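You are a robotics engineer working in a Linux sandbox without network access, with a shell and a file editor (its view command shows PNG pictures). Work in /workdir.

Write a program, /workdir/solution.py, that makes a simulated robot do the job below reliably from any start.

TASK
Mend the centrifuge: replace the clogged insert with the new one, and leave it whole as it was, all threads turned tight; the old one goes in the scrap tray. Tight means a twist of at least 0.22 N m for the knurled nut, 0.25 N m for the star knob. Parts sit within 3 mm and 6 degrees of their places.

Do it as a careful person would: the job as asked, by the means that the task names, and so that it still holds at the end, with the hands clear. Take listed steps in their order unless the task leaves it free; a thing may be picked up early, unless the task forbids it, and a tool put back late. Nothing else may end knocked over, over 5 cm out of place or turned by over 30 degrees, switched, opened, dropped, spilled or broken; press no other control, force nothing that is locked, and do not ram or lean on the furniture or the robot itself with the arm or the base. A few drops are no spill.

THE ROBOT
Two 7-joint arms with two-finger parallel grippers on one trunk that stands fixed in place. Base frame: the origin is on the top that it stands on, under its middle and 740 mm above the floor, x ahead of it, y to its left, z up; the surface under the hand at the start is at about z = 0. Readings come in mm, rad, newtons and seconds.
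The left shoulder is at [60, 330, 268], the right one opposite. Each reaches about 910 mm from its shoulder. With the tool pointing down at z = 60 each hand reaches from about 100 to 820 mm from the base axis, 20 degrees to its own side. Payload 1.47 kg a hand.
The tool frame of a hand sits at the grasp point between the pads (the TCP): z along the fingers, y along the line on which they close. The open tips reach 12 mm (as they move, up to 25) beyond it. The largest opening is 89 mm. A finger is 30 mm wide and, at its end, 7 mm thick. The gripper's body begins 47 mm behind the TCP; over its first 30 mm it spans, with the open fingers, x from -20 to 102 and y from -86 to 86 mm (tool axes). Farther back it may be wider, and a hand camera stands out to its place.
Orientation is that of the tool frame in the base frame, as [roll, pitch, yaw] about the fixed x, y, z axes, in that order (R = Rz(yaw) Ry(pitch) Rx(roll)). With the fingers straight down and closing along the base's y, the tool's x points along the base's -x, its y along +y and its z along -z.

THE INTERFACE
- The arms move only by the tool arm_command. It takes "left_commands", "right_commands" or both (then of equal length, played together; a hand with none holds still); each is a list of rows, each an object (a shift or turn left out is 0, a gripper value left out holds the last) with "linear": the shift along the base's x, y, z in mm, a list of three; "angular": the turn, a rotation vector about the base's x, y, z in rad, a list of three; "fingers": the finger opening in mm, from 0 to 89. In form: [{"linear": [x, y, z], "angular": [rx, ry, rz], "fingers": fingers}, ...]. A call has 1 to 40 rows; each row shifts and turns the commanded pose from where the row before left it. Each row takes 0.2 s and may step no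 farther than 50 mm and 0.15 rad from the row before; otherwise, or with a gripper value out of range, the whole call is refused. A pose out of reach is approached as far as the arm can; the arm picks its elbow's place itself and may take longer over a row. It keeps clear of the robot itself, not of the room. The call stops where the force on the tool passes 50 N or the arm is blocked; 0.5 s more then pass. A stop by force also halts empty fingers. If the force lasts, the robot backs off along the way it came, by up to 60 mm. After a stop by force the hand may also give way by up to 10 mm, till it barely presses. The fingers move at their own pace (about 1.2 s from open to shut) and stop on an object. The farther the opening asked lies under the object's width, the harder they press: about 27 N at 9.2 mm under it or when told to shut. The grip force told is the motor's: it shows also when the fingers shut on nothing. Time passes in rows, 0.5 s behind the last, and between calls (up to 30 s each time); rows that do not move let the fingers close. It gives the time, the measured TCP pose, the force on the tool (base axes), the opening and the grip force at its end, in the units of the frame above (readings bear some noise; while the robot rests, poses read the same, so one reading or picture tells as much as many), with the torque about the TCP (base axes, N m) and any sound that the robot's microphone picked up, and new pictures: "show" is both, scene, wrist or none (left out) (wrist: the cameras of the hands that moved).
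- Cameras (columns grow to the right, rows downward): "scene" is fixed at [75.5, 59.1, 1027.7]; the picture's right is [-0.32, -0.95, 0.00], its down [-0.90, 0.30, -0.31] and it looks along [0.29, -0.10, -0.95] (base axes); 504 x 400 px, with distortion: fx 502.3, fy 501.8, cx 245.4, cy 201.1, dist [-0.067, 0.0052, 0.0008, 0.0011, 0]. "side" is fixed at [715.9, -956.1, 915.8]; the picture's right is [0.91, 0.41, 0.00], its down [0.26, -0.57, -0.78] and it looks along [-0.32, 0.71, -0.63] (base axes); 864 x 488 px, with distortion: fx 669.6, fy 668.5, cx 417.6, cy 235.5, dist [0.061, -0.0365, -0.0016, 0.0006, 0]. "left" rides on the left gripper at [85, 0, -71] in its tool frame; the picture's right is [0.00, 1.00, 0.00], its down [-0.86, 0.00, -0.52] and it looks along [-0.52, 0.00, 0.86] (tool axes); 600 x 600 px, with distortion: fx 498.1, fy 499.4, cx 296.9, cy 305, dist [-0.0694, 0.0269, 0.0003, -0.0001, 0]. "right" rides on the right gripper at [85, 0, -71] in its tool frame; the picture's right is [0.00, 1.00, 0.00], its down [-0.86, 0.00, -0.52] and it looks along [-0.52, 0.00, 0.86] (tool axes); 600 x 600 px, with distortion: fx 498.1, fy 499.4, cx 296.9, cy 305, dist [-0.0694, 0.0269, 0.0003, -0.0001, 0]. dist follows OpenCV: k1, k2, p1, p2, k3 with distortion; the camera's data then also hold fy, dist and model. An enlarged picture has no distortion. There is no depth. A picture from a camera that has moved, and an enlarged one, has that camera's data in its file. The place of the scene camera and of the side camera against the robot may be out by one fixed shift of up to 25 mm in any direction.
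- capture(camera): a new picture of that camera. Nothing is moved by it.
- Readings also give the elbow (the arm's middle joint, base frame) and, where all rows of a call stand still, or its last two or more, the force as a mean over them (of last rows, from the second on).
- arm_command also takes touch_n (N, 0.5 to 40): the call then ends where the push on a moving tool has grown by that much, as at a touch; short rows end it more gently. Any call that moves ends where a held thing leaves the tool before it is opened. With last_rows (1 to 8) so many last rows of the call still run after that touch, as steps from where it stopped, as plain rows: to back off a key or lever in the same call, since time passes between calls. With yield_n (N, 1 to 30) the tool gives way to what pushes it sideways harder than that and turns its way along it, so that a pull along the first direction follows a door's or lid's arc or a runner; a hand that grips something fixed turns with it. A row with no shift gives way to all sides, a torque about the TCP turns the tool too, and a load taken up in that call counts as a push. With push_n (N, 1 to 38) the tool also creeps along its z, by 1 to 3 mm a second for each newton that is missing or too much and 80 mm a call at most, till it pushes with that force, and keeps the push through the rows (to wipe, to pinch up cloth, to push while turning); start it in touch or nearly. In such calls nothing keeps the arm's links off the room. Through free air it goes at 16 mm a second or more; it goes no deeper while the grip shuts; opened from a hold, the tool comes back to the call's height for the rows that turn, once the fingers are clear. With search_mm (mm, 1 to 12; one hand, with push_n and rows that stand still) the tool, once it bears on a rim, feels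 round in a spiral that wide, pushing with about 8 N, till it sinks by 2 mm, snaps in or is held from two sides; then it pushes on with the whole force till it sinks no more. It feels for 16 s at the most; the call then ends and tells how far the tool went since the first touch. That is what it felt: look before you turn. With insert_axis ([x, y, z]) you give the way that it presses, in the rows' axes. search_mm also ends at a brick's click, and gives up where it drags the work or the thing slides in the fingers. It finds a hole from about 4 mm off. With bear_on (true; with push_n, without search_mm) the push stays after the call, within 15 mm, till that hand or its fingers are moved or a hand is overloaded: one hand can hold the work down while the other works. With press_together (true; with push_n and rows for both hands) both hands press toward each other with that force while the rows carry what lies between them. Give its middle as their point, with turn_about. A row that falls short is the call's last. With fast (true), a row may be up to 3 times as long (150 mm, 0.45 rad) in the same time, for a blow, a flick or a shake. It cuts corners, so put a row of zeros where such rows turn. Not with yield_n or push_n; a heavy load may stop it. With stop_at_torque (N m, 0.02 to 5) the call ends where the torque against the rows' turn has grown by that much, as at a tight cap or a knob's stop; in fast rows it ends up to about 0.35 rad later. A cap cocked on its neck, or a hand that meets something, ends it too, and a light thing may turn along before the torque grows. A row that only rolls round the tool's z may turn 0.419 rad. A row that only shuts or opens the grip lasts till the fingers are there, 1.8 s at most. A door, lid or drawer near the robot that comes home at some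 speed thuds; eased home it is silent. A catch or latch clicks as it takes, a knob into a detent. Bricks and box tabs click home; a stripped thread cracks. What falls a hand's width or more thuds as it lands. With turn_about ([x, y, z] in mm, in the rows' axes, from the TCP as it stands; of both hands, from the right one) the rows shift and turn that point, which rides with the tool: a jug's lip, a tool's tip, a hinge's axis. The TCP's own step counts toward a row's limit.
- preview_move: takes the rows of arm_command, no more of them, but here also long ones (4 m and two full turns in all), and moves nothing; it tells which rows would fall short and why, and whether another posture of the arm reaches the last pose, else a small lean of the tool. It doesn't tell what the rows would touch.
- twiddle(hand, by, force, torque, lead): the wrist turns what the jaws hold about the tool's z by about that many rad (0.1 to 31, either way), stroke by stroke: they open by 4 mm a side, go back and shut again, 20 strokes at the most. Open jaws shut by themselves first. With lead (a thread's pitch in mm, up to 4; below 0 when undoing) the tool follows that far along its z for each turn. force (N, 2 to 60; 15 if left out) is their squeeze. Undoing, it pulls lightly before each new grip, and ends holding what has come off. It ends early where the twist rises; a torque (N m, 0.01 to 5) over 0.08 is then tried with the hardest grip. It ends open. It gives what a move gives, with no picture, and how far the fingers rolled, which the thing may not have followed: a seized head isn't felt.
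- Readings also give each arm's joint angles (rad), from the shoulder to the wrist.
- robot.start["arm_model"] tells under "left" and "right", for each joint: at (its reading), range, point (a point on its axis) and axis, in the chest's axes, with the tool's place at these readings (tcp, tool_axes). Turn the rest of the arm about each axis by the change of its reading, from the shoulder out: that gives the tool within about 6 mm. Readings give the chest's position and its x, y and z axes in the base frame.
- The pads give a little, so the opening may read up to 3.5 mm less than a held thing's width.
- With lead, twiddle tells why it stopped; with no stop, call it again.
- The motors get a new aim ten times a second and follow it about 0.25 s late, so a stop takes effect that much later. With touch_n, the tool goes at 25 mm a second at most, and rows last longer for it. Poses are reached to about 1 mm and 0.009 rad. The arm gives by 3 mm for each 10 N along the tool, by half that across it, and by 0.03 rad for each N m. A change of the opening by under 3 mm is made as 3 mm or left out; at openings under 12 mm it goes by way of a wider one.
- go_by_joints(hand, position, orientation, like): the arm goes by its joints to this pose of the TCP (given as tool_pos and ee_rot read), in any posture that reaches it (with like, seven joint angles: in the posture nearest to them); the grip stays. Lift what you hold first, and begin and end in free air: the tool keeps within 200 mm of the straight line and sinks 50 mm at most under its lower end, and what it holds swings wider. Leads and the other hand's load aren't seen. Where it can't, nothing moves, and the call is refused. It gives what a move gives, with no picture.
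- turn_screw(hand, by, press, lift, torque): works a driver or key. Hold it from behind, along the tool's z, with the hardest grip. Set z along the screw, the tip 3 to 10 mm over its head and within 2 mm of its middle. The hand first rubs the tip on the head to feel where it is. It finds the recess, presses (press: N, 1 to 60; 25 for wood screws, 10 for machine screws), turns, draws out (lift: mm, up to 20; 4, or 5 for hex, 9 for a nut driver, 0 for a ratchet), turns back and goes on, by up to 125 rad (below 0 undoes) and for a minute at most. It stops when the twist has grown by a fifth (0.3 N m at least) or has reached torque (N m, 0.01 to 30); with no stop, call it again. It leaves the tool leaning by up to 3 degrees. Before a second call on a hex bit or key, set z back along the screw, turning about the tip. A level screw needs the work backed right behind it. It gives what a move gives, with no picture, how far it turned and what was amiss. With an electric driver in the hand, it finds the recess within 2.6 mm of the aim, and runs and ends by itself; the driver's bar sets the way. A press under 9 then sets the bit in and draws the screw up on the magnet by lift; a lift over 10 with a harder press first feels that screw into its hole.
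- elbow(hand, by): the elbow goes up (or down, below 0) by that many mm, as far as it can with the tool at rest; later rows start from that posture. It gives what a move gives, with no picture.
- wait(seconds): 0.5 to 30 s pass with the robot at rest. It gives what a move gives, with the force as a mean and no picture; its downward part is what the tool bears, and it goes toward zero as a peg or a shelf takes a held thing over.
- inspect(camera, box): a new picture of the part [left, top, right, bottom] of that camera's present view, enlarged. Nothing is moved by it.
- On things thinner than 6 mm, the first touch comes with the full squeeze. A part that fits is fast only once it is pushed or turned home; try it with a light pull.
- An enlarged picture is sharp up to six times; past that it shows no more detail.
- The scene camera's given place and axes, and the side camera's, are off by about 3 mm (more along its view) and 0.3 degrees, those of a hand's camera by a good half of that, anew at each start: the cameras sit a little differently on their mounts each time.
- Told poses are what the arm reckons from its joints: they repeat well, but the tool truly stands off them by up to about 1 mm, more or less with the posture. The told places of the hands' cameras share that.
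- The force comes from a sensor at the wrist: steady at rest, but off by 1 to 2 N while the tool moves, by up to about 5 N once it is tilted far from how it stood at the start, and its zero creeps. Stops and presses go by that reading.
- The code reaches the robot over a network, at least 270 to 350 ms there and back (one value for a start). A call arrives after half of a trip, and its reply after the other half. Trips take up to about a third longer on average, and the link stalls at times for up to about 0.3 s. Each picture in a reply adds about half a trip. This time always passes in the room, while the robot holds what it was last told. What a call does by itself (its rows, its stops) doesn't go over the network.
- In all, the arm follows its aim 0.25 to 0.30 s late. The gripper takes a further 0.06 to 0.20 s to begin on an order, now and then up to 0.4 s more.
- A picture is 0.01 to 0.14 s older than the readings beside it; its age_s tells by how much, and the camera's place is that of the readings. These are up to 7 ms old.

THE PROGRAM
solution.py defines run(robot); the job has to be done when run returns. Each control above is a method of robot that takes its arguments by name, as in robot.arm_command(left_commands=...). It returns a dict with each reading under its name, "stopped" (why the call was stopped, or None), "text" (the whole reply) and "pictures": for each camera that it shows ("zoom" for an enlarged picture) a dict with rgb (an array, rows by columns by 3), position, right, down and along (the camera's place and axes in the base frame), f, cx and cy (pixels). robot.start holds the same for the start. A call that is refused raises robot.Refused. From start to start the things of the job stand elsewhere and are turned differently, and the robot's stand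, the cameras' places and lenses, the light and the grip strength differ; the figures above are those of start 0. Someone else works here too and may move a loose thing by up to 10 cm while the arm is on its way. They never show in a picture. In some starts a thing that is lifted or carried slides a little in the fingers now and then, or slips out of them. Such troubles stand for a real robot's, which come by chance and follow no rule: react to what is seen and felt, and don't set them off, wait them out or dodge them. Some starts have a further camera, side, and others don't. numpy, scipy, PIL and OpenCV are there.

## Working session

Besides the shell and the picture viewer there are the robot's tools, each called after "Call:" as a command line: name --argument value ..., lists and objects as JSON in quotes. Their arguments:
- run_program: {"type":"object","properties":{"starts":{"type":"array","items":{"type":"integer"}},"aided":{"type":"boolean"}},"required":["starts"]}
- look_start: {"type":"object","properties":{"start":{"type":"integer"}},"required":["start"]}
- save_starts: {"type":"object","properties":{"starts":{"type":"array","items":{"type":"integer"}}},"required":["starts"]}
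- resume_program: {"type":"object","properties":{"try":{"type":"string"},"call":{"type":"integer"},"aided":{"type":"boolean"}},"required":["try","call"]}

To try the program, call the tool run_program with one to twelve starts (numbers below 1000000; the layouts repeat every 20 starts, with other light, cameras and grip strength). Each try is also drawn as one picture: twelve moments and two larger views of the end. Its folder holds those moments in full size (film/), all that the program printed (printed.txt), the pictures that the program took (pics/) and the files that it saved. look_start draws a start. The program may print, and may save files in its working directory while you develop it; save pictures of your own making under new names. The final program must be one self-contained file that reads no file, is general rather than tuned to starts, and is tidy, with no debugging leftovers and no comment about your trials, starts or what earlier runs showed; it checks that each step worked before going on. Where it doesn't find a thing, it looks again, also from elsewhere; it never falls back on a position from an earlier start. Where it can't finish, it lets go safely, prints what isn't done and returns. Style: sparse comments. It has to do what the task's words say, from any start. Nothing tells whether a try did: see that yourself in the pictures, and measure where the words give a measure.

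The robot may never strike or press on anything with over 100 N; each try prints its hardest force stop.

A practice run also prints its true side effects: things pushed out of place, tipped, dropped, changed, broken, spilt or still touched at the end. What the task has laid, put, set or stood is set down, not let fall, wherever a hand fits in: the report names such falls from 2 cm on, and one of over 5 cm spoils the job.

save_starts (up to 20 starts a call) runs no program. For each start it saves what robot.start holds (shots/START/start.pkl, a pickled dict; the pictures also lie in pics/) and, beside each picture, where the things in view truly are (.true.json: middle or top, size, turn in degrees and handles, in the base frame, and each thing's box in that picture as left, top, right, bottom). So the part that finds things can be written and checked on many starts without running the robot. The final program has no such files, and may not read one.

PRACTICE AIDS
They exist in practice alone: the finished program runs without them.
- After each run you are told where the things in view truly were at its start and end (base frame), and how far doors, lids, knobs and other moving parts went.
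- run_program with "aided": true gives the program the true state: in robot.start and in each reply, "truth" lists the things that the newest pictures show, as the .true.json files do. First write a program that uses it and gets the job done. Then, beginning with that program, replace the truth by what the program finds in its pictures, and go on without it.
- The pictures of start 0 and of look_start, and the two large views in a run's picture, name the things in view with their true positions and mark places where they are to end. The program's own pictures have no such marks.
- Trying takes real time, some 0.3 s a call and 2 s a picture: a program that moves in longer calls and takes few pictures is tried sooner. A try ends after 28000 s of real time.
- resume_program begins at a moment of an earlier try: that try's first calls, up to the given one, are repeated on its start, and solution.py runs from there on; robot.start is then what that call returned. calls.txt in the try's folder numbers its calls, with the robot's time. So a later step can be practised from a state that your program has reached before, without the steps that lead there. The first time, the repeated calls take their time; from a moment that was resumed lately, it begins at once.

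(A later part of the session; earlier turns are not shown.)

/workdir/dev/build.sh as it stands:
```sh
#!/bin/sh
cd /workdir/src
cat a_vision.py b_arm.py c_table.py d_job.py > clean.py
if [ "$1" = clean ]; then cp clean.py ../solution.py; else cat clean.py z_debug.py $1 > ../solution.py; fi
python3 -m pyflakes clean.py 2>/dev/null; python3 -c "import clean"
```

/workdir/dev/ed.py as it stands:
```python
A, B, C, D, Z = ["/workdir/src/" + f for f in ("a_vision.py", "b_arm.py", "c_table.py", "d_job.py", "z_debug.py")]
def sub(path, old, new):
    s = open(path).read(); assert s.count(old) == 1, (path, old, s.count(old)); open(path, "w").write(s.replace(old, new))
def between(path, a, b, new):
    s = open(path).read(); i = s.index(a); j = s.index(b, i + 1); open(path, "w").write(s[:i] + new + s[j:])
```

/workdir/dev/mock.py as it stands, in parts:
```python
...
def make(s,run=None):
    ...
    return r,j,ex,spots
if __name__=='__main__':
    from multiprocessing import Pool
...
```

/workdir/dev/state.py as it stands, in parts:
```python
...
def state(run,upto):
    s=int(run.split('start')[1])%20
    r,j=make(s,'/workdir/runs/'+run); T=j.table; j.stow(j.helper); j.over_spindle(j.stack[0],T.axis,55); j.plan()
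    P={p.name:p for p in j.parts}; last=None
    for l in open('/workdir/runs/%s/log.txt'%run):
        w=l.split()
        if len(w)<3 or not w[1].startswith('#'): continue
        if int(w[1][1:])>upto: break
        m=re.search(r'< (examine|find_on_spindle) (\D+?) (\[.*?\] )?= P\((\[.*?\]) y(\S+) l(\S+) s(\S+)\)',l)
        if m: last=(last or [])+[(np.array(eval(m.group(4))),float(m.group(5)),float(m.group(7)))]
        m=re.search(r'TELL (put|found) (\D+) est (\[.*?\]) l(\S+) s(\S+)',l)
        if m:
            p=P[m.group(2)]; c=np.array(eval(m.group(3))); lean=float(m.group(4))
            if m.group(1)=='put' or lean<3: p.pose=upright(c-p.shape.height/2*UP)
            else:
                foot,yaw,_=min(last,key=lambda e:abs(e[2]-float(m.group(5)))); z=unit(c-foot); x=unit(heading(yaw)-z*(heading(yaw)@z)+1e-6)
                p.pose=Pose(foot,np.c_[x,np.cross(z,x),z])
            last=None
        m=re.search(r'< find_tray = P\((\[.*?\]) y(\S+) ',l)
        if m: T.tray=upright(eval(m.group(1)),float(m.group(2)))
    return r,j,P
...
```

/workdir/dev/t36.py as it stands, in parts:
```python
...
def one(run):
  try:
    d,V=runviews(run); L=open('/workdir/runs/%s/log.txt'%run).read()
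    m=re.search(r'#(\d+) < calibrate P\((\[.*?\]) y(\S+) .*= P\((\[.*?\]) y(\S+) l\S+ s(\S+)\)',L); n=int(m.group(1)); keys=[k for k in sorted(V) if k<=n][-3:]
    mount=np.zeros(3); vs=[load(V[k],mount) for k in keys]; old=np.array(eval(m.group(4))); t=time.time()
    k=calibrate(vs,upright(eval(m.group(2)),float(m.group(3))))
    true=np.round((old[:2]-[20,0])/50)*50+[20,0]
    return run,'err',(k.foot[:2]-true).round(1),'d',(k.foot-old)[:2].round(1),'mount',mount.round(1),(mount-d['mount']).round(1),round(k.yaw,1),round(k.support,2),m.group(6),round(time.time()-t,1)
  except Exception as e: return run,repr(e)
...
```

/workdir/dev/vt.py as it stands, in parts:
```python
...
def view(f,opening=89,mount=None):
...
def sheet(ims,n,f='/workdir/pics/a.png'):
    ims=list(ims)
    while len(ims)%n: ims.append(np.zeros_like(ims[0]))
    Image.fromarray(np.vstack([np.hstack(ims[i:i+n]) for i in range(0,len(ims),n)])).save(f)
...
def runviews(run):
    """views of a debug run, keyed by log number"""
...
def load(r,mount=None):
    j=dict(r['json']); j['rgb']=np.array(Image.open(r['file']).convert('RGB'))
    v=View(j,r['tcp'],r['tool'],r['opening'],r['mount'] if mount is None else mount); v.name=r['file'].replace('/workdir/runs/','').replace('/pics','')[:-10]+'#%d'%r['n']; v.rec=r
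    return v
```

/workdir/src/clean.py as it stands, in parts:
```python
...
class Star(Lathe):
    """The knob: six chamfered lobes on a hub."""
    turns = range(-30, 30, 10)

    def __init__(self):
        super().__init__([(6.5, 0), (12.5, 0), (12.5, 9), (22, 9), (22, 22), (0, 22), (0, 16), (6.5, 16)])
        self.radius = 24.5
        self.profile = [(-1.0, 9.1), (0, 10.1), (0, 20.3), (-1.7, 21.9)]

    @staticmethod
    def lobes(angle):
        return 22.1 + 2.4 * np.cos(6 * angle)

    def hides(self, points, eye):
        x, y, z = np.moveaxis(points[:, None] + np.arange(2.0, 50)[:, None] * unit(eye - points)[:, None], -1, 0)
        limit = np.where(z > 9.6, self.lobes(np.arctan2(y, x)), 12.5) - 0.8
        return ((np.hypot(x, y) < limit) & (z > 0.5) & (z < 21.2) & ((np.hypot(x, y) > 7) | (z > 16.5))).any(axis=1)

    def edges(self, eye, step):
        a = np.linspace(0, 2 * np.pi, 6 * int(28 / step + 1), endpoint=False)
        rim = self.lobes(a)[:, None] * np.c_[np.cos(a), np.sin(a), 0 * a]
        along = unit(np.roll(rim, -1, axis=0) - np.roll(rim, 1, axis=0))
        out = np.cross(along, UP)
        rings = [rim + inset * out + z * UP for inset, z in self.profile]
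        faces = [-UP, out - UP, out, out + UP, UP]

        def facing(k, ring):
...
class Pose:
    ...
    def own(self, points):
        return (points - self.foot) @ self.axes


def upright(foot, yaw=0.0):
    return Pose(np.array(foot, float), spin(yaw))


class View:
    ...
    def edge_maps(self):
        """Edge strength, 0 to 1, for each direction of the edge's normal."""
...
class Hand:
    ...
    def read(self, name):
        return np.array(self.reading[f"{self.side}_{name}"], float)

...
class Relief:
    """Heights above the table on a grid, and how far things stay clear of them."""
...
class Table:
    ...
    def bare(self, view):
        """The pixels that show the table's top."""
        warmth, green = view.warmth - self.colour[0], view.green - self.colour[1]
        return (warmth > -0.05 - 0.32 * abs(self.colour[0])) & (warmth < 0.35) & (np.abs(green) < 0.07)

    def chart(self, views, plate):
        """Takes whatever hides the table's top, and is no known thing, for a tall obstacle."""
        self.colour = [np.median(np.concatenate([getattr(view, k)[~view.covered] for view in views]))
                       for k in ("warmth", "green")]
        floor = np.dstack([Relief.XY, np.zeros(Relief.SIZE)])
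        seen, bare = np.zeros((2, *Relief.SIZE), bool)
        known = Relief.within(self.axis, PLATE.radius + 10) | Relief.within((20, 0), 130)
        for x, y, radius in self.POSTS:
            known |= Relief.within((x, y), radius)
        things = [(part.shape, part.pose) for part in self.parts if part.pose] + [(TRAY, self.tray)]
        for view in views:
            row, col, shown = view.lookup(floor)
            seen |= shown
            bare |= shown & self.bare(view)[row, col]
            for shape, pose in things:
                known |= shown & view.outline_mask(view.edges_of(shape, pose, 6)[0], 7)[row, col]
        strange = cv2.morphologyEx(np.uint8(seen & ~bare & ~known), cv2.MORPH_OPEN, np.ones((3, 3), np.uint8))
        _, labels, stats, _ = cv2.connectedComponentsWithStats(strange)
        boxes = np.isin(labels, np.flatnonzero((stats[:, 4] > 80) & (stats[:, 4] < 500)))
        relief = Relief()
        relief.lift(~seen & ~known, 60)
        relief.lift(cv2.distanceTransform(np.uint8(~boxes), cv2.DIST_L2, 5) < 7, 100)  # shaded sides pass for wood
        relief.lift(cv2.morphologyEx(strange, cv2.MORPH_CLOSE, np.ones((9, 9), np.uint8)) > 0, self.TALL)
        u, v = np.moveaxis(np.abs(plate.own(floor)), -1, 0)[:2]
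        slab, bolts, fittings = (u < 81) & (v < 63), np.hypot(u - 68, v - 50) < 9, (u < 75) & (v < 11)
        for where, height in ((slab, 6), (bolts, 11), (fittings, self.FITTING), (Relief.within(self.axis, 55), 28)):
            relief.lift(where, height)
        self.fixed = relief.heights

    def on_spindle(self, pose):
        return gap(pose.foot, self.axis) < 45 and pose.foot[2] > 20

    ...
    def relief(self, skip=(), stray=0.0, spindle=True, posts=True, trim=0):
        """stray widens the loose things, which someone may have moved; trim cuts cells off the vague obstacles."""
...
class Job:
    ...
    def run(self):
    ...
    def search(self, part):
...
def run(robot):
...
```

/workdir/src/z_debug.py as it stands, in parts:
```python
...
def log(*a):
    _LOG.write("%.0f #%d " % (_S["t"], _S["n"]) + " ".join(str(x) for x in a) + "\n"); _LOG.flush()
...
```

View /workdir/pics/a.png

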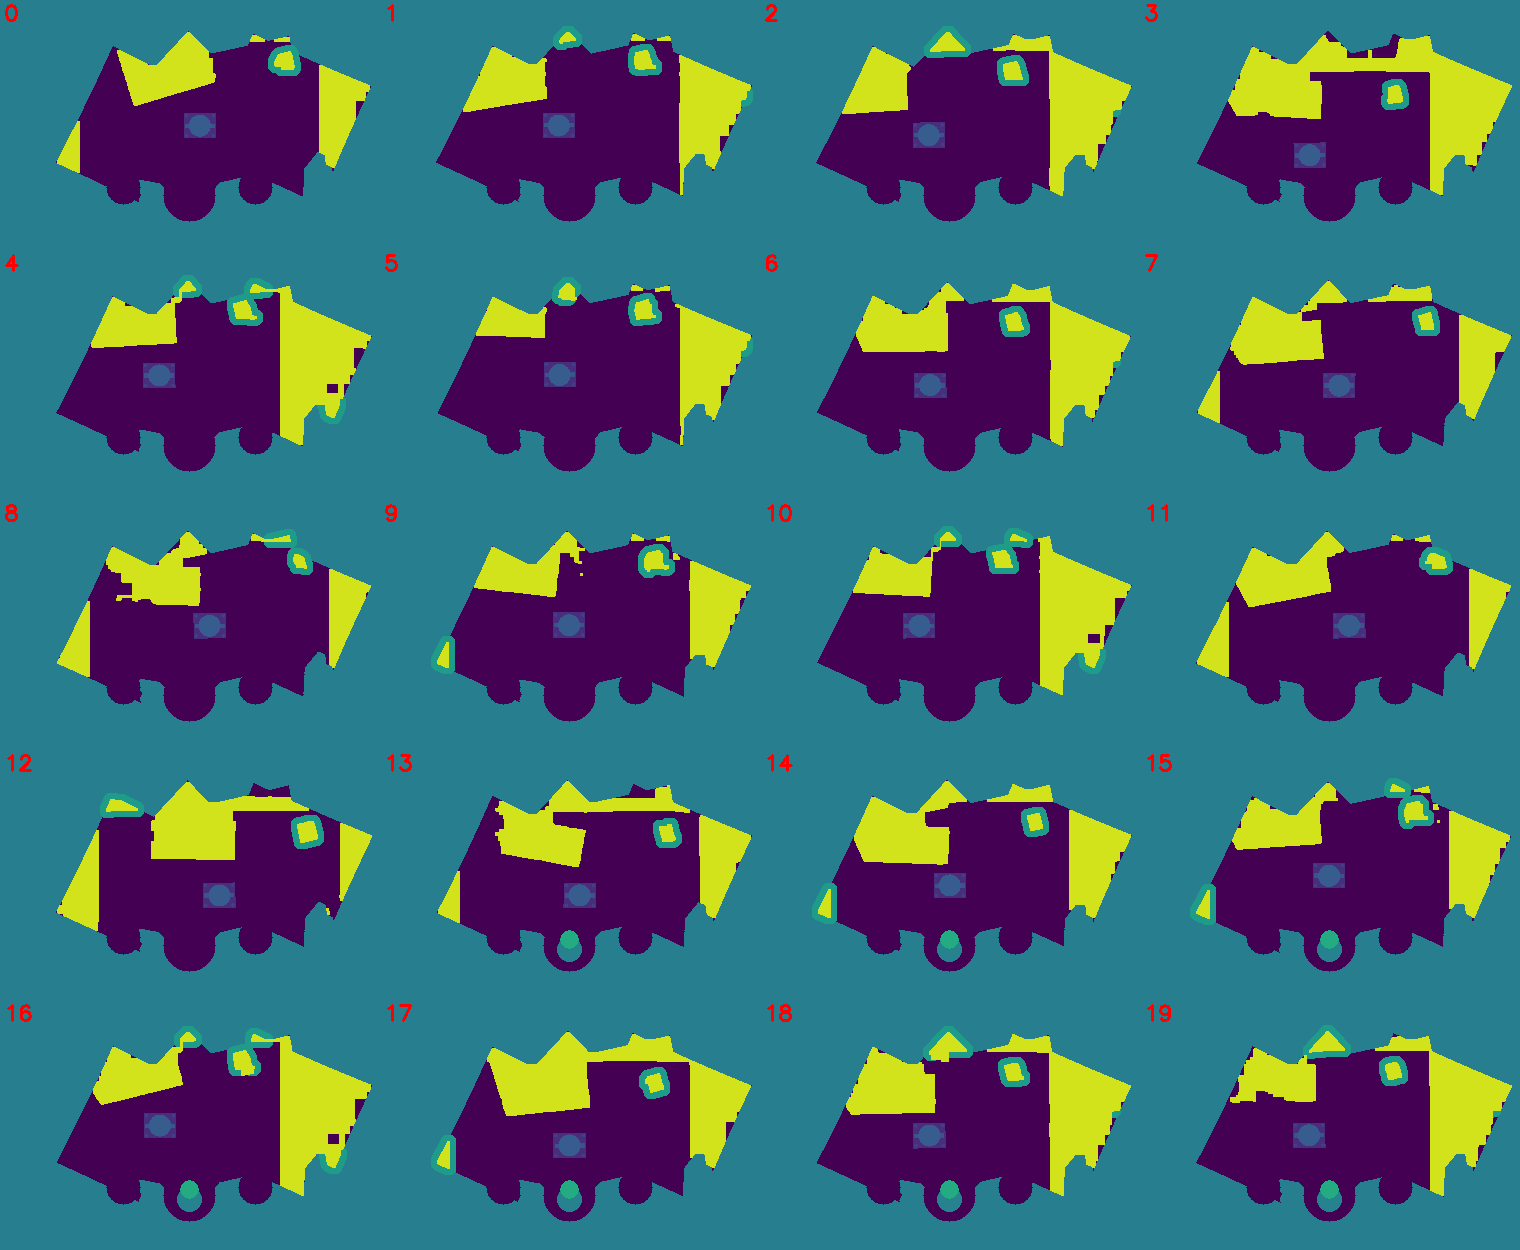

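View /workdir/runs/028_start98/film.png

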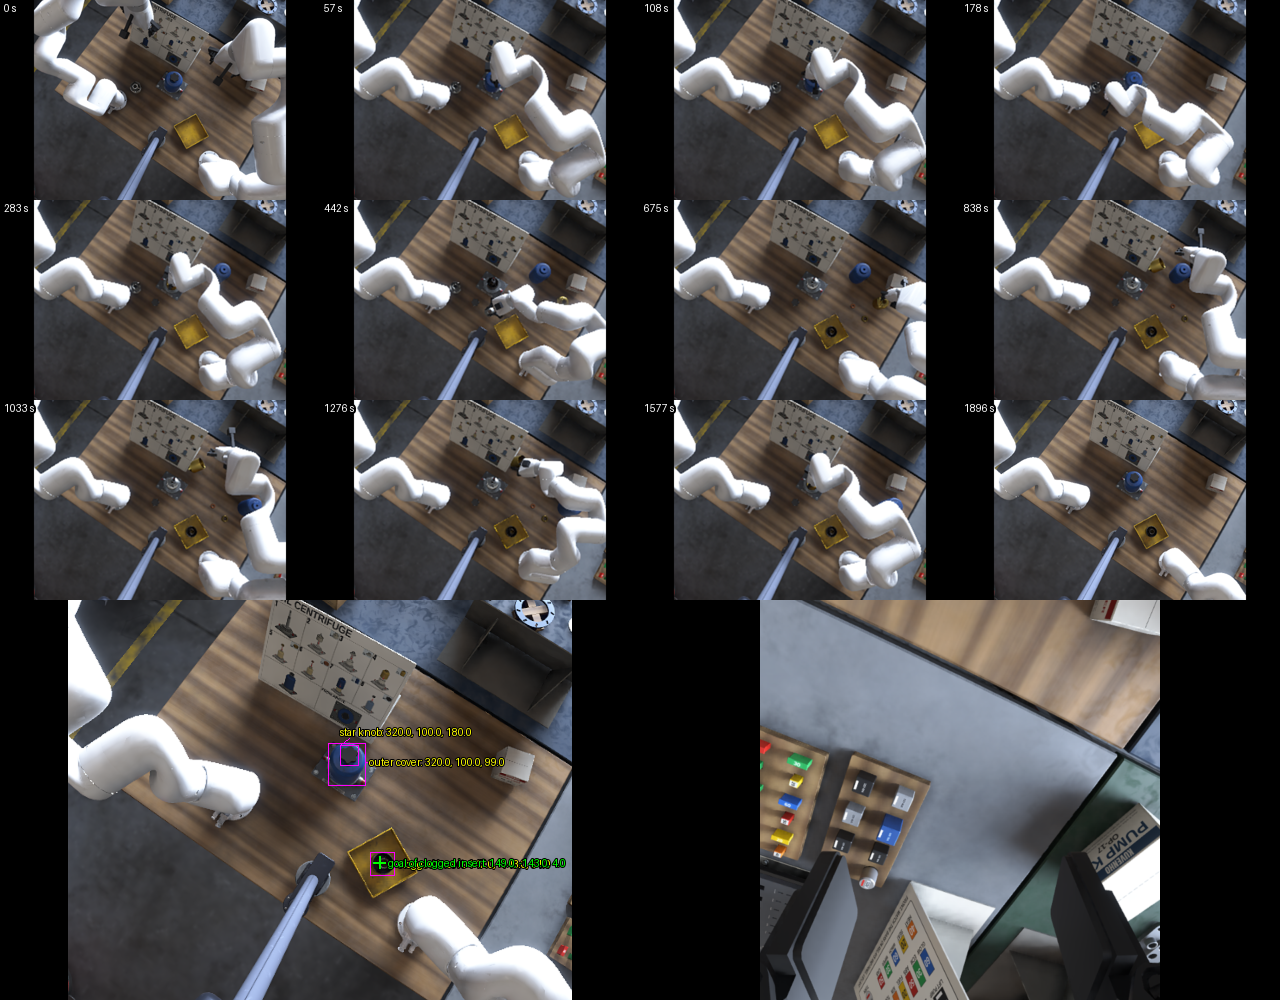

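```bash
cd /workdir/dev; cat > /tmp/x.py <<'E'
from ed import *
sub(C,'''        seen, bare = np.zeros((2, *Relief.SIZE), bool)
''','''        seen, bare, busy = np.zeros((3, *Relief.SIZE), bool)
''')
sub(C,'''            bare |= shown & self.bare(view)[row, col]
''','''            bare |= shown & self.bare(view)[row, col]
            busy |= shown & (cv2.dilate(view.edge_maps().max(axis=0), np.ones((5, 5)))[row, col] > 0.6)
''')
sub(C,'''        u, v = np.moveaxis(np.abs(plate.own(floor)), -1, 0)[:2]
''','''        relief.heights[self.next_bench(seen, bare, busy)] = 3
        u, v = np.moveaxis(np.abs(plate.own(floor)), -1, 0)[:2]
''')
sub(C,'''    def on_spindle(self, pose):
''','''    @staticmethod
    def next_bench(seen, bare, busy):
        """The cells beyond the table's sides that show nothing but a plain surface."""
        beyond = bare.sum(axis=0) < 0.3 * seen.sum(axis=0)
        seam = maximum_filter1d(~beyond & seen.any(axis=0), 13)
        things = cv2.morphologyEx(np.uint8(busy & ~seam), cv2.MORPH_CLOSE, np.ones((15, 15), np.uint8))
        return seen & maximum_filter1d(beyond, 3) & (cv2.distanceTransform(1 - things, cv2.DIST_L2, 5) > 4)

    def on_spindle(self, pose):
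''')
E
PYTHONPATH=. python3 /tmp/x.py; ./build.sh; cat > t44.py <<'E'
from mock import *
import re
from multiprocessing import Pool
def chart(run):
    d,V=runviews(run); L=open('/workdir/runs/%s/log.txt'%run).read()
    views=[load(V[k]) for k in sorted(V)[:4]]
    s=int(run.split('start')[1])%20
    r,j=make(s,'/workdir/runs/'+run); T=j.table
    m=re.search(r'< find_tray = P\((\[.*?\]) y(\S+) ',L); T.tray=upright(eval(m.group(1)),float(m.group(2)))
    m=re.search(r'< find_upright .* = P\((\[.*?\]) y',L); j.new.pose=upright(eval(m.group(1)))
    T.chart(views,upright(T.axis,90))
    return T.fixed
def one(run):
    h=chart(run)
    im=cv2.applyColorMap(np.uint8(np.clip(np.sqrt(h)*14+(h==3)*30,0,255)),cv2.COLORMAP_VIRIDIS)[...,::-1][::-1,::-1][20:220,40:].copy()
    cv2.putText(im,run,(4,14),0,0.5,(255,0,0),1); return im
if __name__=='__main__':
    runs=[os.path.basename(f) for f in sorted(glob.glob('/workdir/runs/02[6]*')+glob.glob('/workdir/runs/023*'))]
    sheet(Pool(2).map(one,runs),4)
E
python3 t44.py
```

```text
(no output)
```

View /workdir/pics/a.png

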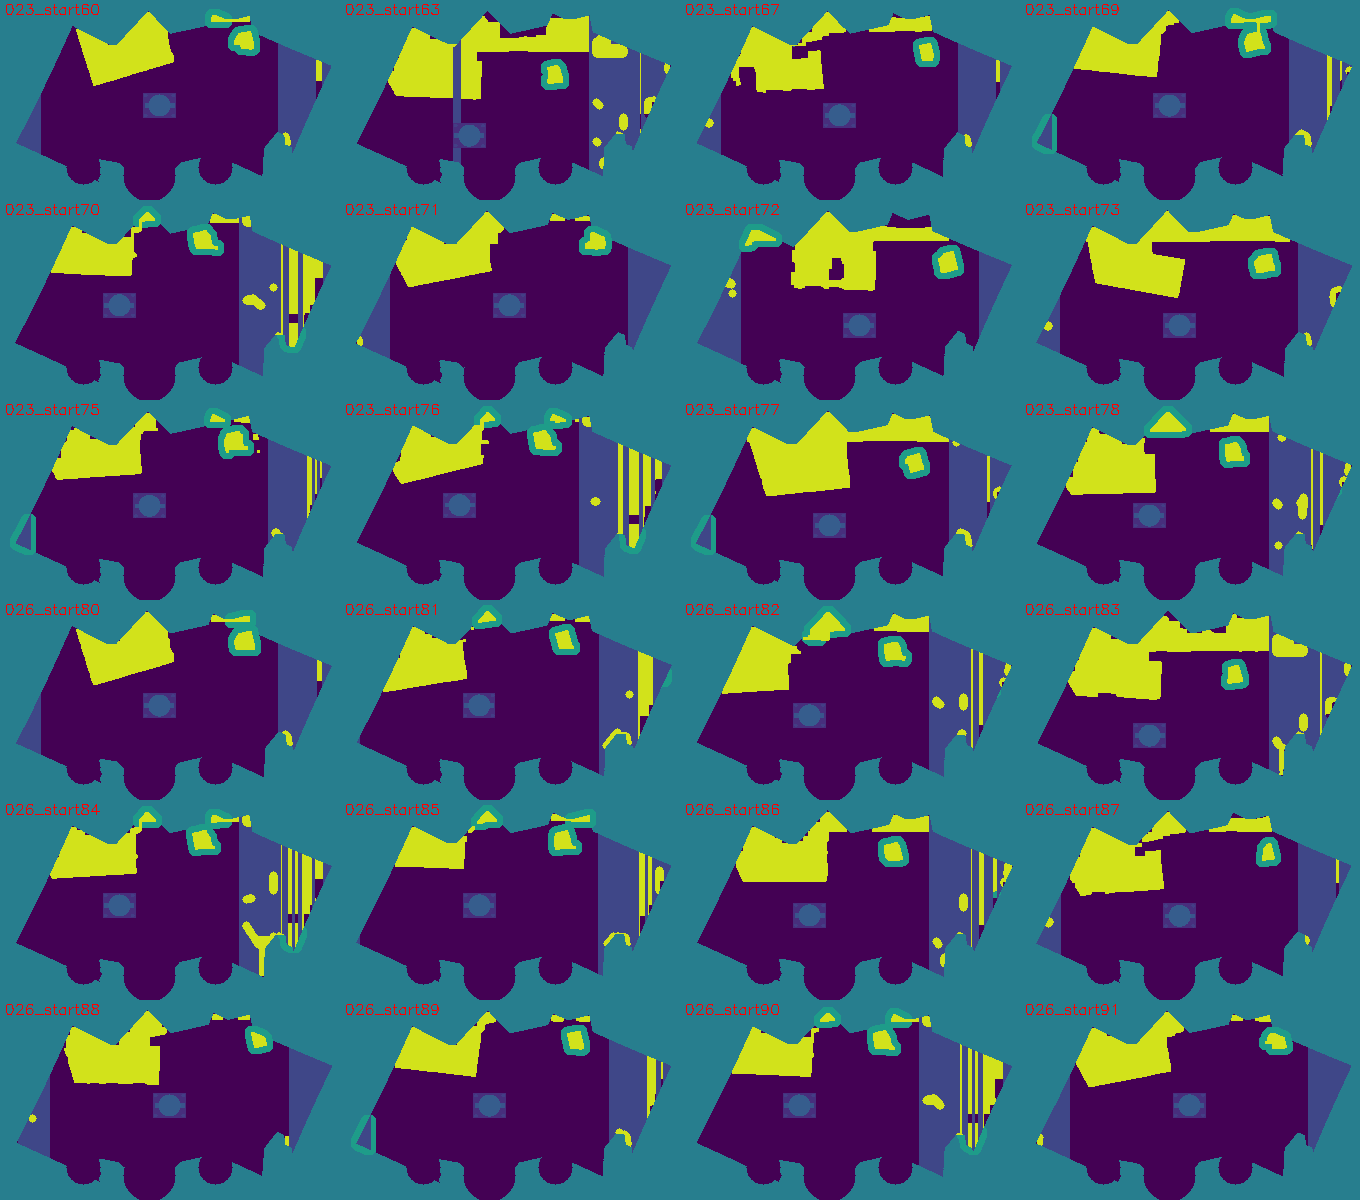

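```bash
cd /workdir/dev; cat > /tmp/x.py <<'E'
from ed import *
between(C,'''        beyond = bare.sum(axis=0)''','''    def on_spindle''','''        _, _, stats, _ = cv2.connectedComponentsWithStats(cv2.erode(np.uint8(bare), np.ones((3, 3), np.uint8)))
        first, _, width = stats[1 + stats[1:, 4].argmax(), :3]
        beyond = np.abs(np.arange(Relief.SIZE[1]) - first - width / 2) - width / 2
        things = cv2.morphologyEx(np.uint8(busy & (beyond > 6)), cv2.MORPH_CLOSE, np.ones((15, 15), np.uint8))
        return seen & (beyond > -1) & (cv2.distanceTransform(1 - things, cv2.DIST_L2, 5) > 4)

''')
sub(C,'''[row, col] > 0.6)''','''[row, col] > 0.75)''')
E
cat ed.py; PYTHONPATH=. python3 /tmp/x.py; ./build.sh; sed -n '/def next_bench/,/def stacked/p' ../src/c_table.py; python3 t44.py
```

```text
A, B, C, D, Z = ["/workdir/src/" + f for f in ("a_vision.py", "b_arm.py", "c_table.py", "d_job.py", "z_debug.py")]
def sub(path, old, new):
    s = open(path).read(); assert s.count(old) == 1, (path, old, s.count(old)); open(path, "w").write(s.replace(old, new))
def between(path, a, b, new):
    s = open(path).read(); i = s.index(a); j = s.index(b, i + 1); open(path, "w").write(s[:i] + new + s[j:])
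    def next_bench(seen, bare, busy):
        """The cells beyond the table's sides that show nothing but a plain surface."""
        _, _, stats, _ = cv2.connectedComponentsWithStats(cv2.erode(np.uint8(bare), np.ones((3, 3), np.uint8)))
        first, _, width = stats[1 + stats[1:, 4].argmax(), :3]
        beyond = np.abs(np.arange(Relief.SIZE[1]) - first - width / 2) - width / 2
        things = cv2.morphologyEx(np.uint8(busy & (beyond > 6)), cv2.MORPH_CLOSE, np.ones((15, 15), np.uint8))
        return seen & (beyond > -1) & (cv2.distanceTransform(1 - things, cv2.DIST_L2, 5) > 4)

    def on_spindle(self, pose):
        return gap(pose.foot, self.axis) < 45 and pose.foot[2] > 20

    def stacked(self, pose):
```

View /workdir/pics/a.png

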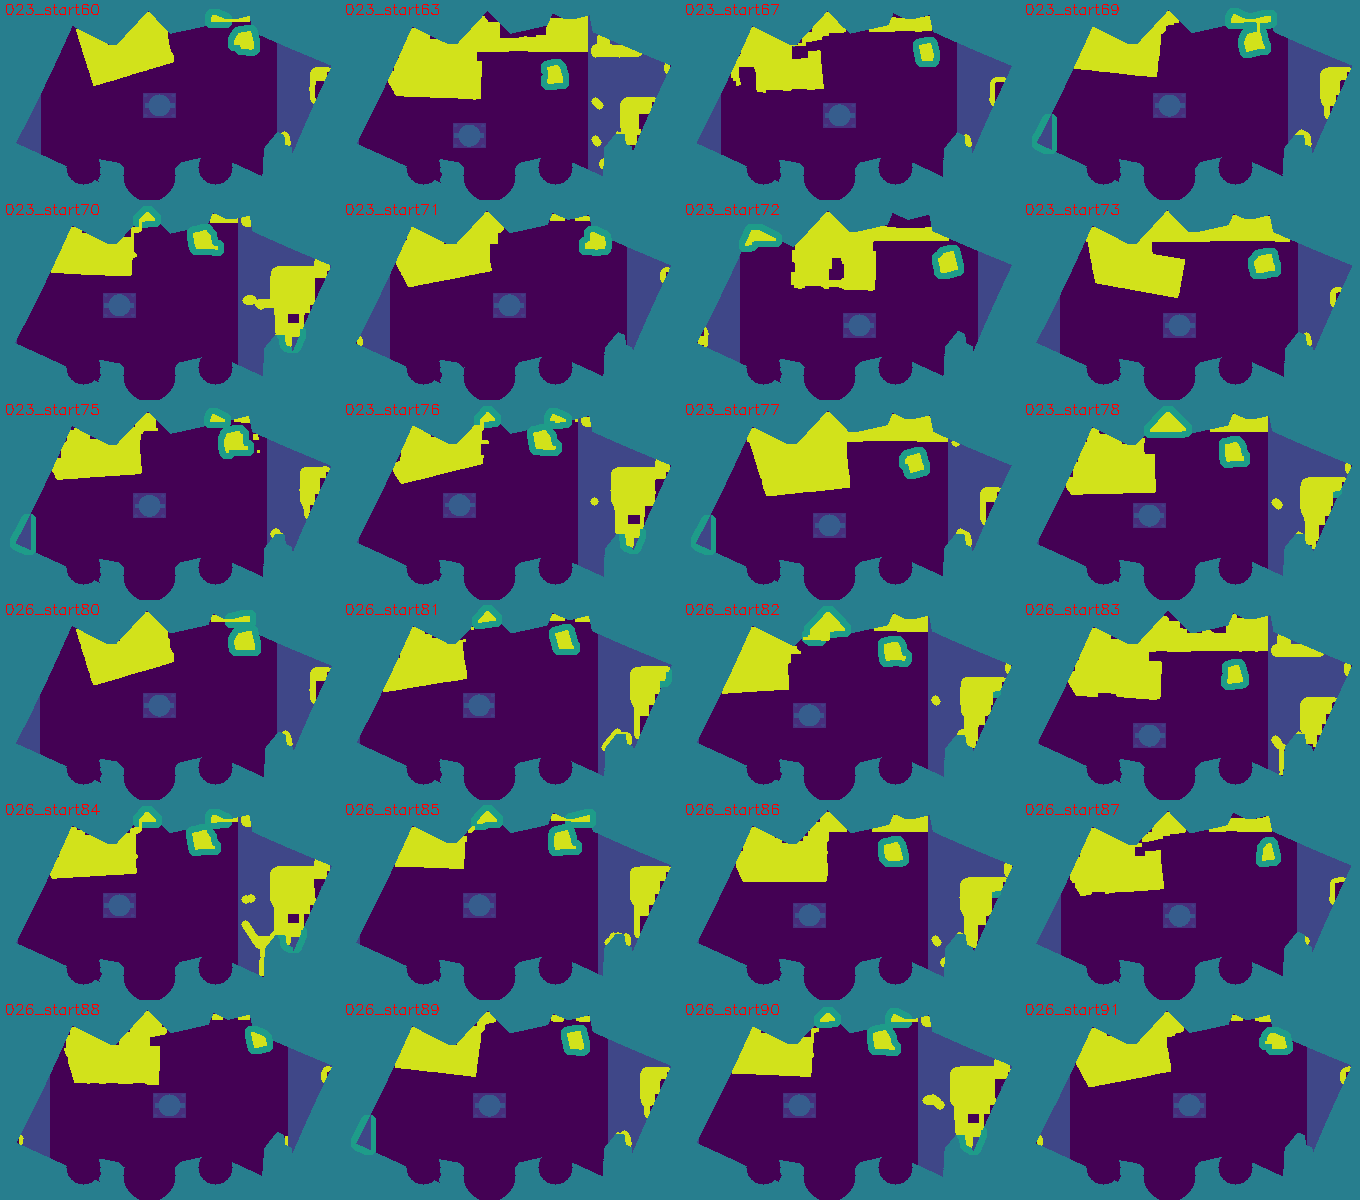

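```bash
cd /workdir/dev; ./build.sh; tail -2 ../solution.py
```

```text
    _pickle.dump(dict(views=_S["views"], fixed=j.table.fixed.astype(np.int16), mount=j.hand.mount, axis=j.table.axis), open("dump.pkl", "wb"))
    print("t", _S["t"])
```

Call:
run_program --starts '[99,98,94,104,105,106,107,108,109,110,111,112]'

```text
start 99: the program ran to its end; ended at 1070 s after 475 calls; force stops 0; side effects: none; picture: runs/029_start99/film.png
truly, at the start (base frame, mm): new insert middle [349.0, 321.0, 27.0], turned -124.0 degrees; outer cover middle [320.0, 100.0, 99.0], turned -90.0 degrees; star knob middle [320.0, 100.0, 180.0], turned -90.0 degrees; scrap tray top [146.0, -156.0, 4.0], turned -103.0 degrees; scrap tray middle [146.0, -156.0, 15.0], turned -103.0 degrees; leaflet middle [576.0, 279.0, 133.0], turned -90.0 degrees
truly, at the end (base frame, mm): new insert middle [320.0, 100.0, 67.0], turned -26.0 degrees; outer cover middle [320.0, 100.0, 99.0], turned -90.0 degrees; star knob middle [320.0, 100.0, 180.0], turned 77.0 degrees; clogged insert middle [147.0, -156.0, 31.0], turned -41.0 degrees; scrap tray top [146.0, -156.0, 4.0], turned -103.0 degrees
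the knurled nut slipped out of the fingers; looking again
The centrifuge is mended.
t 1069.8

start 98: the program ran to its end; ended at 1332 s after 609 calls; force stops 0; side effects: none; picture: runs/029_start98/film.png
truly, at the start (base frame, mm): new insert middle [185.0, 274.0, 27.0], turned -128.0 degrees; outer cover middle [320.0, 100.0, 99.0], turned -90.0 degrees; star knob middle [320.0, 100.0, 180.0], turned -90.0 degrees; scrap tray top [149.0, -143.0, 4.0], turned -118.0 degrees; leaflet middle [524.0, 282.0, 133.0], turned -89.0 degrees
truly, at the end (base frame, mm): new insert middle [320.0, 101.0, 67.0], turned -96.0 degrees; outer cover middle [320.0, 100.0, 99.0], turned -87.0 degrees; star knob middle [320.0, 100.0, 180.0], turned 80.0 degrees; clogged insert middle [147.0, -143.0, 31.0], turned 66.0 degrees; scrap tray top [149.0, -143.0, 4.0], turned -118.0 degrees
the new insert slipped out of the fingers; looking again
the knurled nut slipped out of the fingers; looking again
the thrust collar slipped out of the fingers; looking again
the outer cover slipped out of the fingers; looking again
The centrifuge is mended.
t 1331.3

start 94: the program ran to its end; ended at 1382 s after 649 calls; force stops 0; side effects: none; picture: runs/029_start94/film.png
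truly, at the start (base frame, mm): new insert middle [320.0, 116.0, 27.0], turned 49.0 degrees; outer cover middle [320.0, 0.0, 99.0], turned -90.0 degrees; star knob middle [320.0, 0.0, 180.0], turned -90.0 degrees; scrap tray top [361.0, -240.0, 4.0], turned -86.0 degrees; leaflet middle [524.0, 216.0, 133.0], turned -92.0 degrees; scrap tray middle [361.0, -240.0, 15.0], turned -86.0 degrees
truly, at the end (base frame, mm): new insert middle [320.0, 1.0, 67.0], turned 101.0 degrees; outer cover middle [320.0, 0.0, 99.0], turned -91.0 degrees; star knob middle [320.0, 0.0, 180.0], turned -112.0 degrees; clogged insert middle [362.0, -237.0, 31.0], turned -125.0 degrees; scrap tray top [361.0, -239.0, 4.0], turned -86.0 degrees; rotor liner box middle [612.0, -420.0, 35.0], turned -77.0 degrees
the star knob slipped out of the fingers; looking again
the rotor cover is not where it was; looking again
the rotor cover slipped out of the fingers; looking again
The centrifuge is mended.
t 1381.9

start 104: the program ran to its end; ended at 1067 s after 460 calls; force stops 0; side effects: none; picture: runs/029_start104/film.png
truly, at the start (base frame, mm): new insert middle [411.0, 277.0, 27.0], turned -63.0 degrees; outer cover middle [370.0, 150.0, 99.0], turned -90.0 degrees; star knob middle [370.0, 150.0, 180.0], turned -90.0 degrees; scrap tray top [193.0, -173.0, 4.0], turned -58.0 degrees; scrap tray middle [193.0, -173.0, 15.0], turned -58.0 degrees
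truly, at the end (base frame, mm): new insert middle [370.0, 151.0, 67.0], turned 39.0 degrees; outer cover middle [370.0, 150.0, 99.0], turned -90.0 degrees; star knob middle [370.0, 150.0, 180.0], turned -163.0 degrees; clogged insert middle [196.0, -173.0, 31.0], turned -53.0 degrees; scrap tray top [193.0, -173.0, 4.0], turned -58.0 degrees
The centrifuge is mended.
t 1067.3

start 105: the program ran to its end; ended at 1057 s after 472 calls; force stops 0; side effects: none; picture: runs/029_start105/film.png
truly, at the start (base frame, mm): new insert middle [344.0, 223.0, 27.0], turned -112.0 degrees; outer cover middle [370.0, 50.0, 99.0], turned -90.0 degrees; star knob middle [370.0, 50.0, 180.0], turned -90.0 degrees; scrap tray top [275.0, -177.0, 4.0], turned -63.0 degrees; scrap tray middle [275.0, -177.0, 15.0], turned -63.0 degrees
truly, at the end (base frame, mm): new insert middle [370.0, 49.0, 67.0], turned -4.0 degrees; outer cover middle [370.0, 50.0, 99.0], turned -91.0 degrees; star knob middle [370.0, 50.0, 180.0], turned 72.0 degrees; clogged insert middle [274.0, -176.0, 31.0], turned 105.0 degrees; scrap tray top [275.0, -177.0, 4.0], turned -63.0 degrees
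The centrifuge is mended.
t 1056.9

start 106: the program ran to its end; ended at 1100 s after 475 calls; force stops 0; side effects: none; picture: runs/029_start106/film.png
truly, at the start (base frame, mm): new insert middle [207.0, 267.0, 27.0], turned -108.0 degrees; outer cover middle [320.0, 100.0, 99.0], turned -90.0 degrees; star knob middle [320.0, 100.0, 180.0], turned -90.0 degrees; scrap tray top [317.0, -233.0, 4.0], turned -109.0 degrees; leaflet middle [582.0, 223.0, 133.0], turned -89.0 degrees
truly, at the end (base frame, mm): new insert middle [320.0, 100.0, 67.0], turned -141.0 degrees; outer cover middle [320.0, 100.0, 99.0], turned -89.0 degrees; star knob middle [320.0, 100.0, 180.0], turned 80.0 degrees; clogged insert middle [318.0, -232.0, 31.0], turned -114.0 degrees; scrap tray top [317.0, -233.0, 4.0], turned -109.0 degrees
The centrifuge is mended.
t 1100.2

start 107: the program ran to its end; ended at 1199 s after 545 calls; force stops 0; side effects: none; picture: runs/029_start107/film.png
truly, at the start (base frame, mm): new insert middle [182.0, 80.0, 27.0], turned -126.0 degrees; outer cover middle [320.0, -50.0, 99.0], turned -90.0 degrees; star knob middle [320.0, -50.0, 180.0], turned -90.0 degrees; scrap tray top [225.0, -388.0, 4.0], turned -114.0 degrees; scrap tray middle [225.0, -388.0, 15.0], turned -114.0 degrees; leaflet middle [531.0, 244.0, 133.0], turned -85.0 degrees
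truly, at the end (base frame, mm): new insert middle [320.0, -50.0, 67.0], turned -151.0 degrees; outer cover middle [320.0, -50.0, 99.0], turned -90.0 degrees; star knob middle [320.0, -50.0, 180.0], turned 129.0 degrees; clogged insert middle [226.0, -388.0, 31.0], turned -126.0 degrees; scrap tray top [225.0, -388.0, 4.0], turned -114.0 degrees; rotor liner box middle [610.0, -470.0, 35.0], turned -76.0 degrees
the new insert is not where it was; looking again
the thrust collar slipped out of the fingers; looking again
The centrifuge is mended.
t 1198.6

start 108: the program ran to its end; ended at 1213 s after 571 calls; force stops 0; side effects: none; picture: runs/029_start108/film.png
truly, at the start (base frame, mm): new insert middle [204.0, 110.0, 27.0], turned -2.0 degrees; outer cover middle [370.0, -100.0, 99.0], turned -90.0 degrees; star knob middle [370.0, -100.0, 180.0], turned -90.0 degrees; scrap tray top [218.0, -439.0, 4.0], turned -74.0 degrees; leaflet middle [568.0, 159.0, 133.0], turned -91.0 degrees
truly, at the end (base frame, mm): new insert middle [370.0, -100.0, 67.0], turned -173.0 degrees; outer cover middle [370.0, -100.0, 99.0], turned -87.0 degrees; star knob middle [370.0, -100.0, 180.0], turned 121.0 degrees; clogged insert middle [219.0, -440.0, 31.0], turned -162.0 degrees; scrap tray top [218.0, -439.0, 4.0], turned -74.0 degrees; rotor liner box middle [660.0, -520.0, 35.0], turned -76.0 degrees
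the outer cover slipped out of the fingers; looking again
the rotor cover slipped out of the fingers; looking again
the separator cone slipped out of the fingers; looking again
the rotor cover slipped out of the fingers; looking again
The centrifuge is mended.
t 1213.1

start 109: the program ran to its end; ended at 1048 s after 458 calls; force stops 0; side effects: none; picture: runs/029_start109/film.png
truly, at the start (base frame, mm): new insert middle [273.0, 214.0, 27.0], turned 60.0 degrees; outer cover middle [370.0, 0.0, 99.0], turned -90.0 degrees; star knob middle [370.0, 0.0, 180.0], turned -90.0 degrees; scrap tray top [314.0, -299.0, 4.0], turned -114.0 degrees
truly, at the end (base frame, mm): new insert middle [370.0, 0.0, 67.0], turned 158.0 degrees; outer cover middle [370.0, 0.0, 99.0], turned -90.0 degrees; star knob middle [370.0, 0.0, 180.0], turned 128.0 degrees; clogged insert middle [313.0, -300.0, 31.0], turned -115.0 degrees; scrap tray top [314.0, -299.0, 4.0], turned -114.0 degrees; rotor liner box middle [660.0, -420.0, 35.0], turned -76.0 degrees
The centrifuge is mended.
t 1048.1

start 110: the program ran to its end; ended at 855 s after 401 calls; force stops 0; side effects: none; picture: runs/029_start110/film.png
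truly, at the start (base frame, mm): new insert middle [240.0, 353.0, 27.0], turned 111.0 degrees; outer cover middle [370.0, 150.0, 99.0], turned -90.0 degrees; star knob middle [370.0, 150.0, 180.0], turned -90.0 degrees; scrap tray top [206.0, -173.0, 4.0], turned -112.0 degrees; leaflet middle [615.0, 297.0, 133.0], turned -93.0 degrees
truly, at the end (base frame, mm): new insert middle [370.0, 150.0, 67.0], turned 125.0 degrees; separator cone middle [369.0, 150.0, 96.0], turned -87.0 degrees; rotor cover middle [573.0, 10.0, 42.0], turned 42.0 degrees; thrust collar middle [225.0, 0.0, 6.0], turned -83.0 degrees; outer cover middle [449.0, -300.0, 71.0], turned -142.0 degrees; knurled nut middle [182.0, 131.0, 7.0], turned -62.0 degrees; star knob middle [501.0, -75.0, 11.0], turned 150.0 degrees; clogged insert middle [207.0, -172.0, 31.0], turned -71.0 degrees; scrap tray top [206.0, -173.0, 4.0], turned -112.0 degrees; rotor liner box middle [660.0, -270.0, 35.0], turned -76.0 degrees; leaflet middle [615.0, 297.0, 133.0], turned -93.0 degrees; leaflet middle [951.0, -110.0, 133.0], turned 90.0 degrees; scrap tray middle [206.0, -173.0, 15.0], turned -112.0 degrees
the knurled nut slipped out of the fingers; looking again
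the rotor cover slipped out of the fingers; looking again
the fingers missed the rotor cover; looking again
the fingers missed the rotor cover; looking again
Stopped: the left arm cannot be put aside. Not done: fit the rotor cover, fit the knurled nut, fit the thrust collar, fit the outer cover, fit the star knob
t 852.2

start 111: the program ran to its end; ended at 1156 s after 532 calls; force stops 0; side effects: none; picture: runs/029_start111/film.png
truly, at the start (base frame, mm): new insert middle [305.0, 106.0, 27.0], turned 64.0 degrees; outer cover middle [370.0, -100.0, 99.0], turned -90.0 degrees; star knob middle [370.0, -100.0, 180.0], turned -90.0 degrees; scrap tray top [337.0, -378.0, 4.0], turned -67.0 degrees; scrap tray middle [337.0, -378.0, 15.0], turned -67.0 degrees; leaflet middle [593.0, 212.0, 133.0], turned -79.0 degrees
truly, at the end (base frame, mm): new insert middle [370.0, -100.0, 67.0], turned 176.0 degrees; outer cover middle [370.0, -99.0, 99.0], turned -89.0 degrees; star knob middle [370.0, -100.0, 180.0], turned 118.0 degrees; clogged insert middle [338.0, -375.0, 31.0], turned 58.0 degrees; scrap tray top [337.0, -378.0, 4.0], turned -67.0 degrees; rotor liner box middle [660.0, -520.0, 35.0], turned -76.0 degrees; scrap tray middle [337.0, -378.0, 15.0], turned -67.0 degrees
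the thrust collar slipped out of the fingers; looking again
The centrifuge is mended.
t 1155.6

start 112: the program ran to its end; ended at 1059 s after 453 calls; force stops 0; side effects: none; picture: runs/029_start112/film.png
truly, at the start (base frame, mm): new insert middle [162.0, -13.0, 27.0], turned -5.0 degrees; outer cover middle [270.0, -150.0, 99.0], turned -90.0 degrees; star knob middle [270.0, -150.0, 180.0], turned -90.0 degrees; scrap tray top [201.0, -467.0, 4.0], turned -78.0 degrees; leaflet middle [544.0, -20.0, 133.0], turned -91.0 degrees; rotor liner box middle [560.0, -570.0, 35.0], turned -76.0 degrees; scrap tray middle [201.0, -467.0, 15.0], turned -78.0 degrees
truly, at the end (base frame, mm): new insert middle [270.0, -150.0, 67.0], turned -67.0 degrees; outer cover middle [270.0, -150.0, 99.0], turned -87.0 degrees; star knob middle [270.0, -150.0, 180.0], turned 14.0 degrees; clogged insert middle [202.0, -466.0, 31.0], turned 35.0 degrees; scrap tray top [201.0, -467.0, 4.0], turned -78.0 degrees; rotor liner box middle [560.0, -570.0, 35.0], turned -76.0 degrees
The centrifuge is mended.
t 1059.2
```

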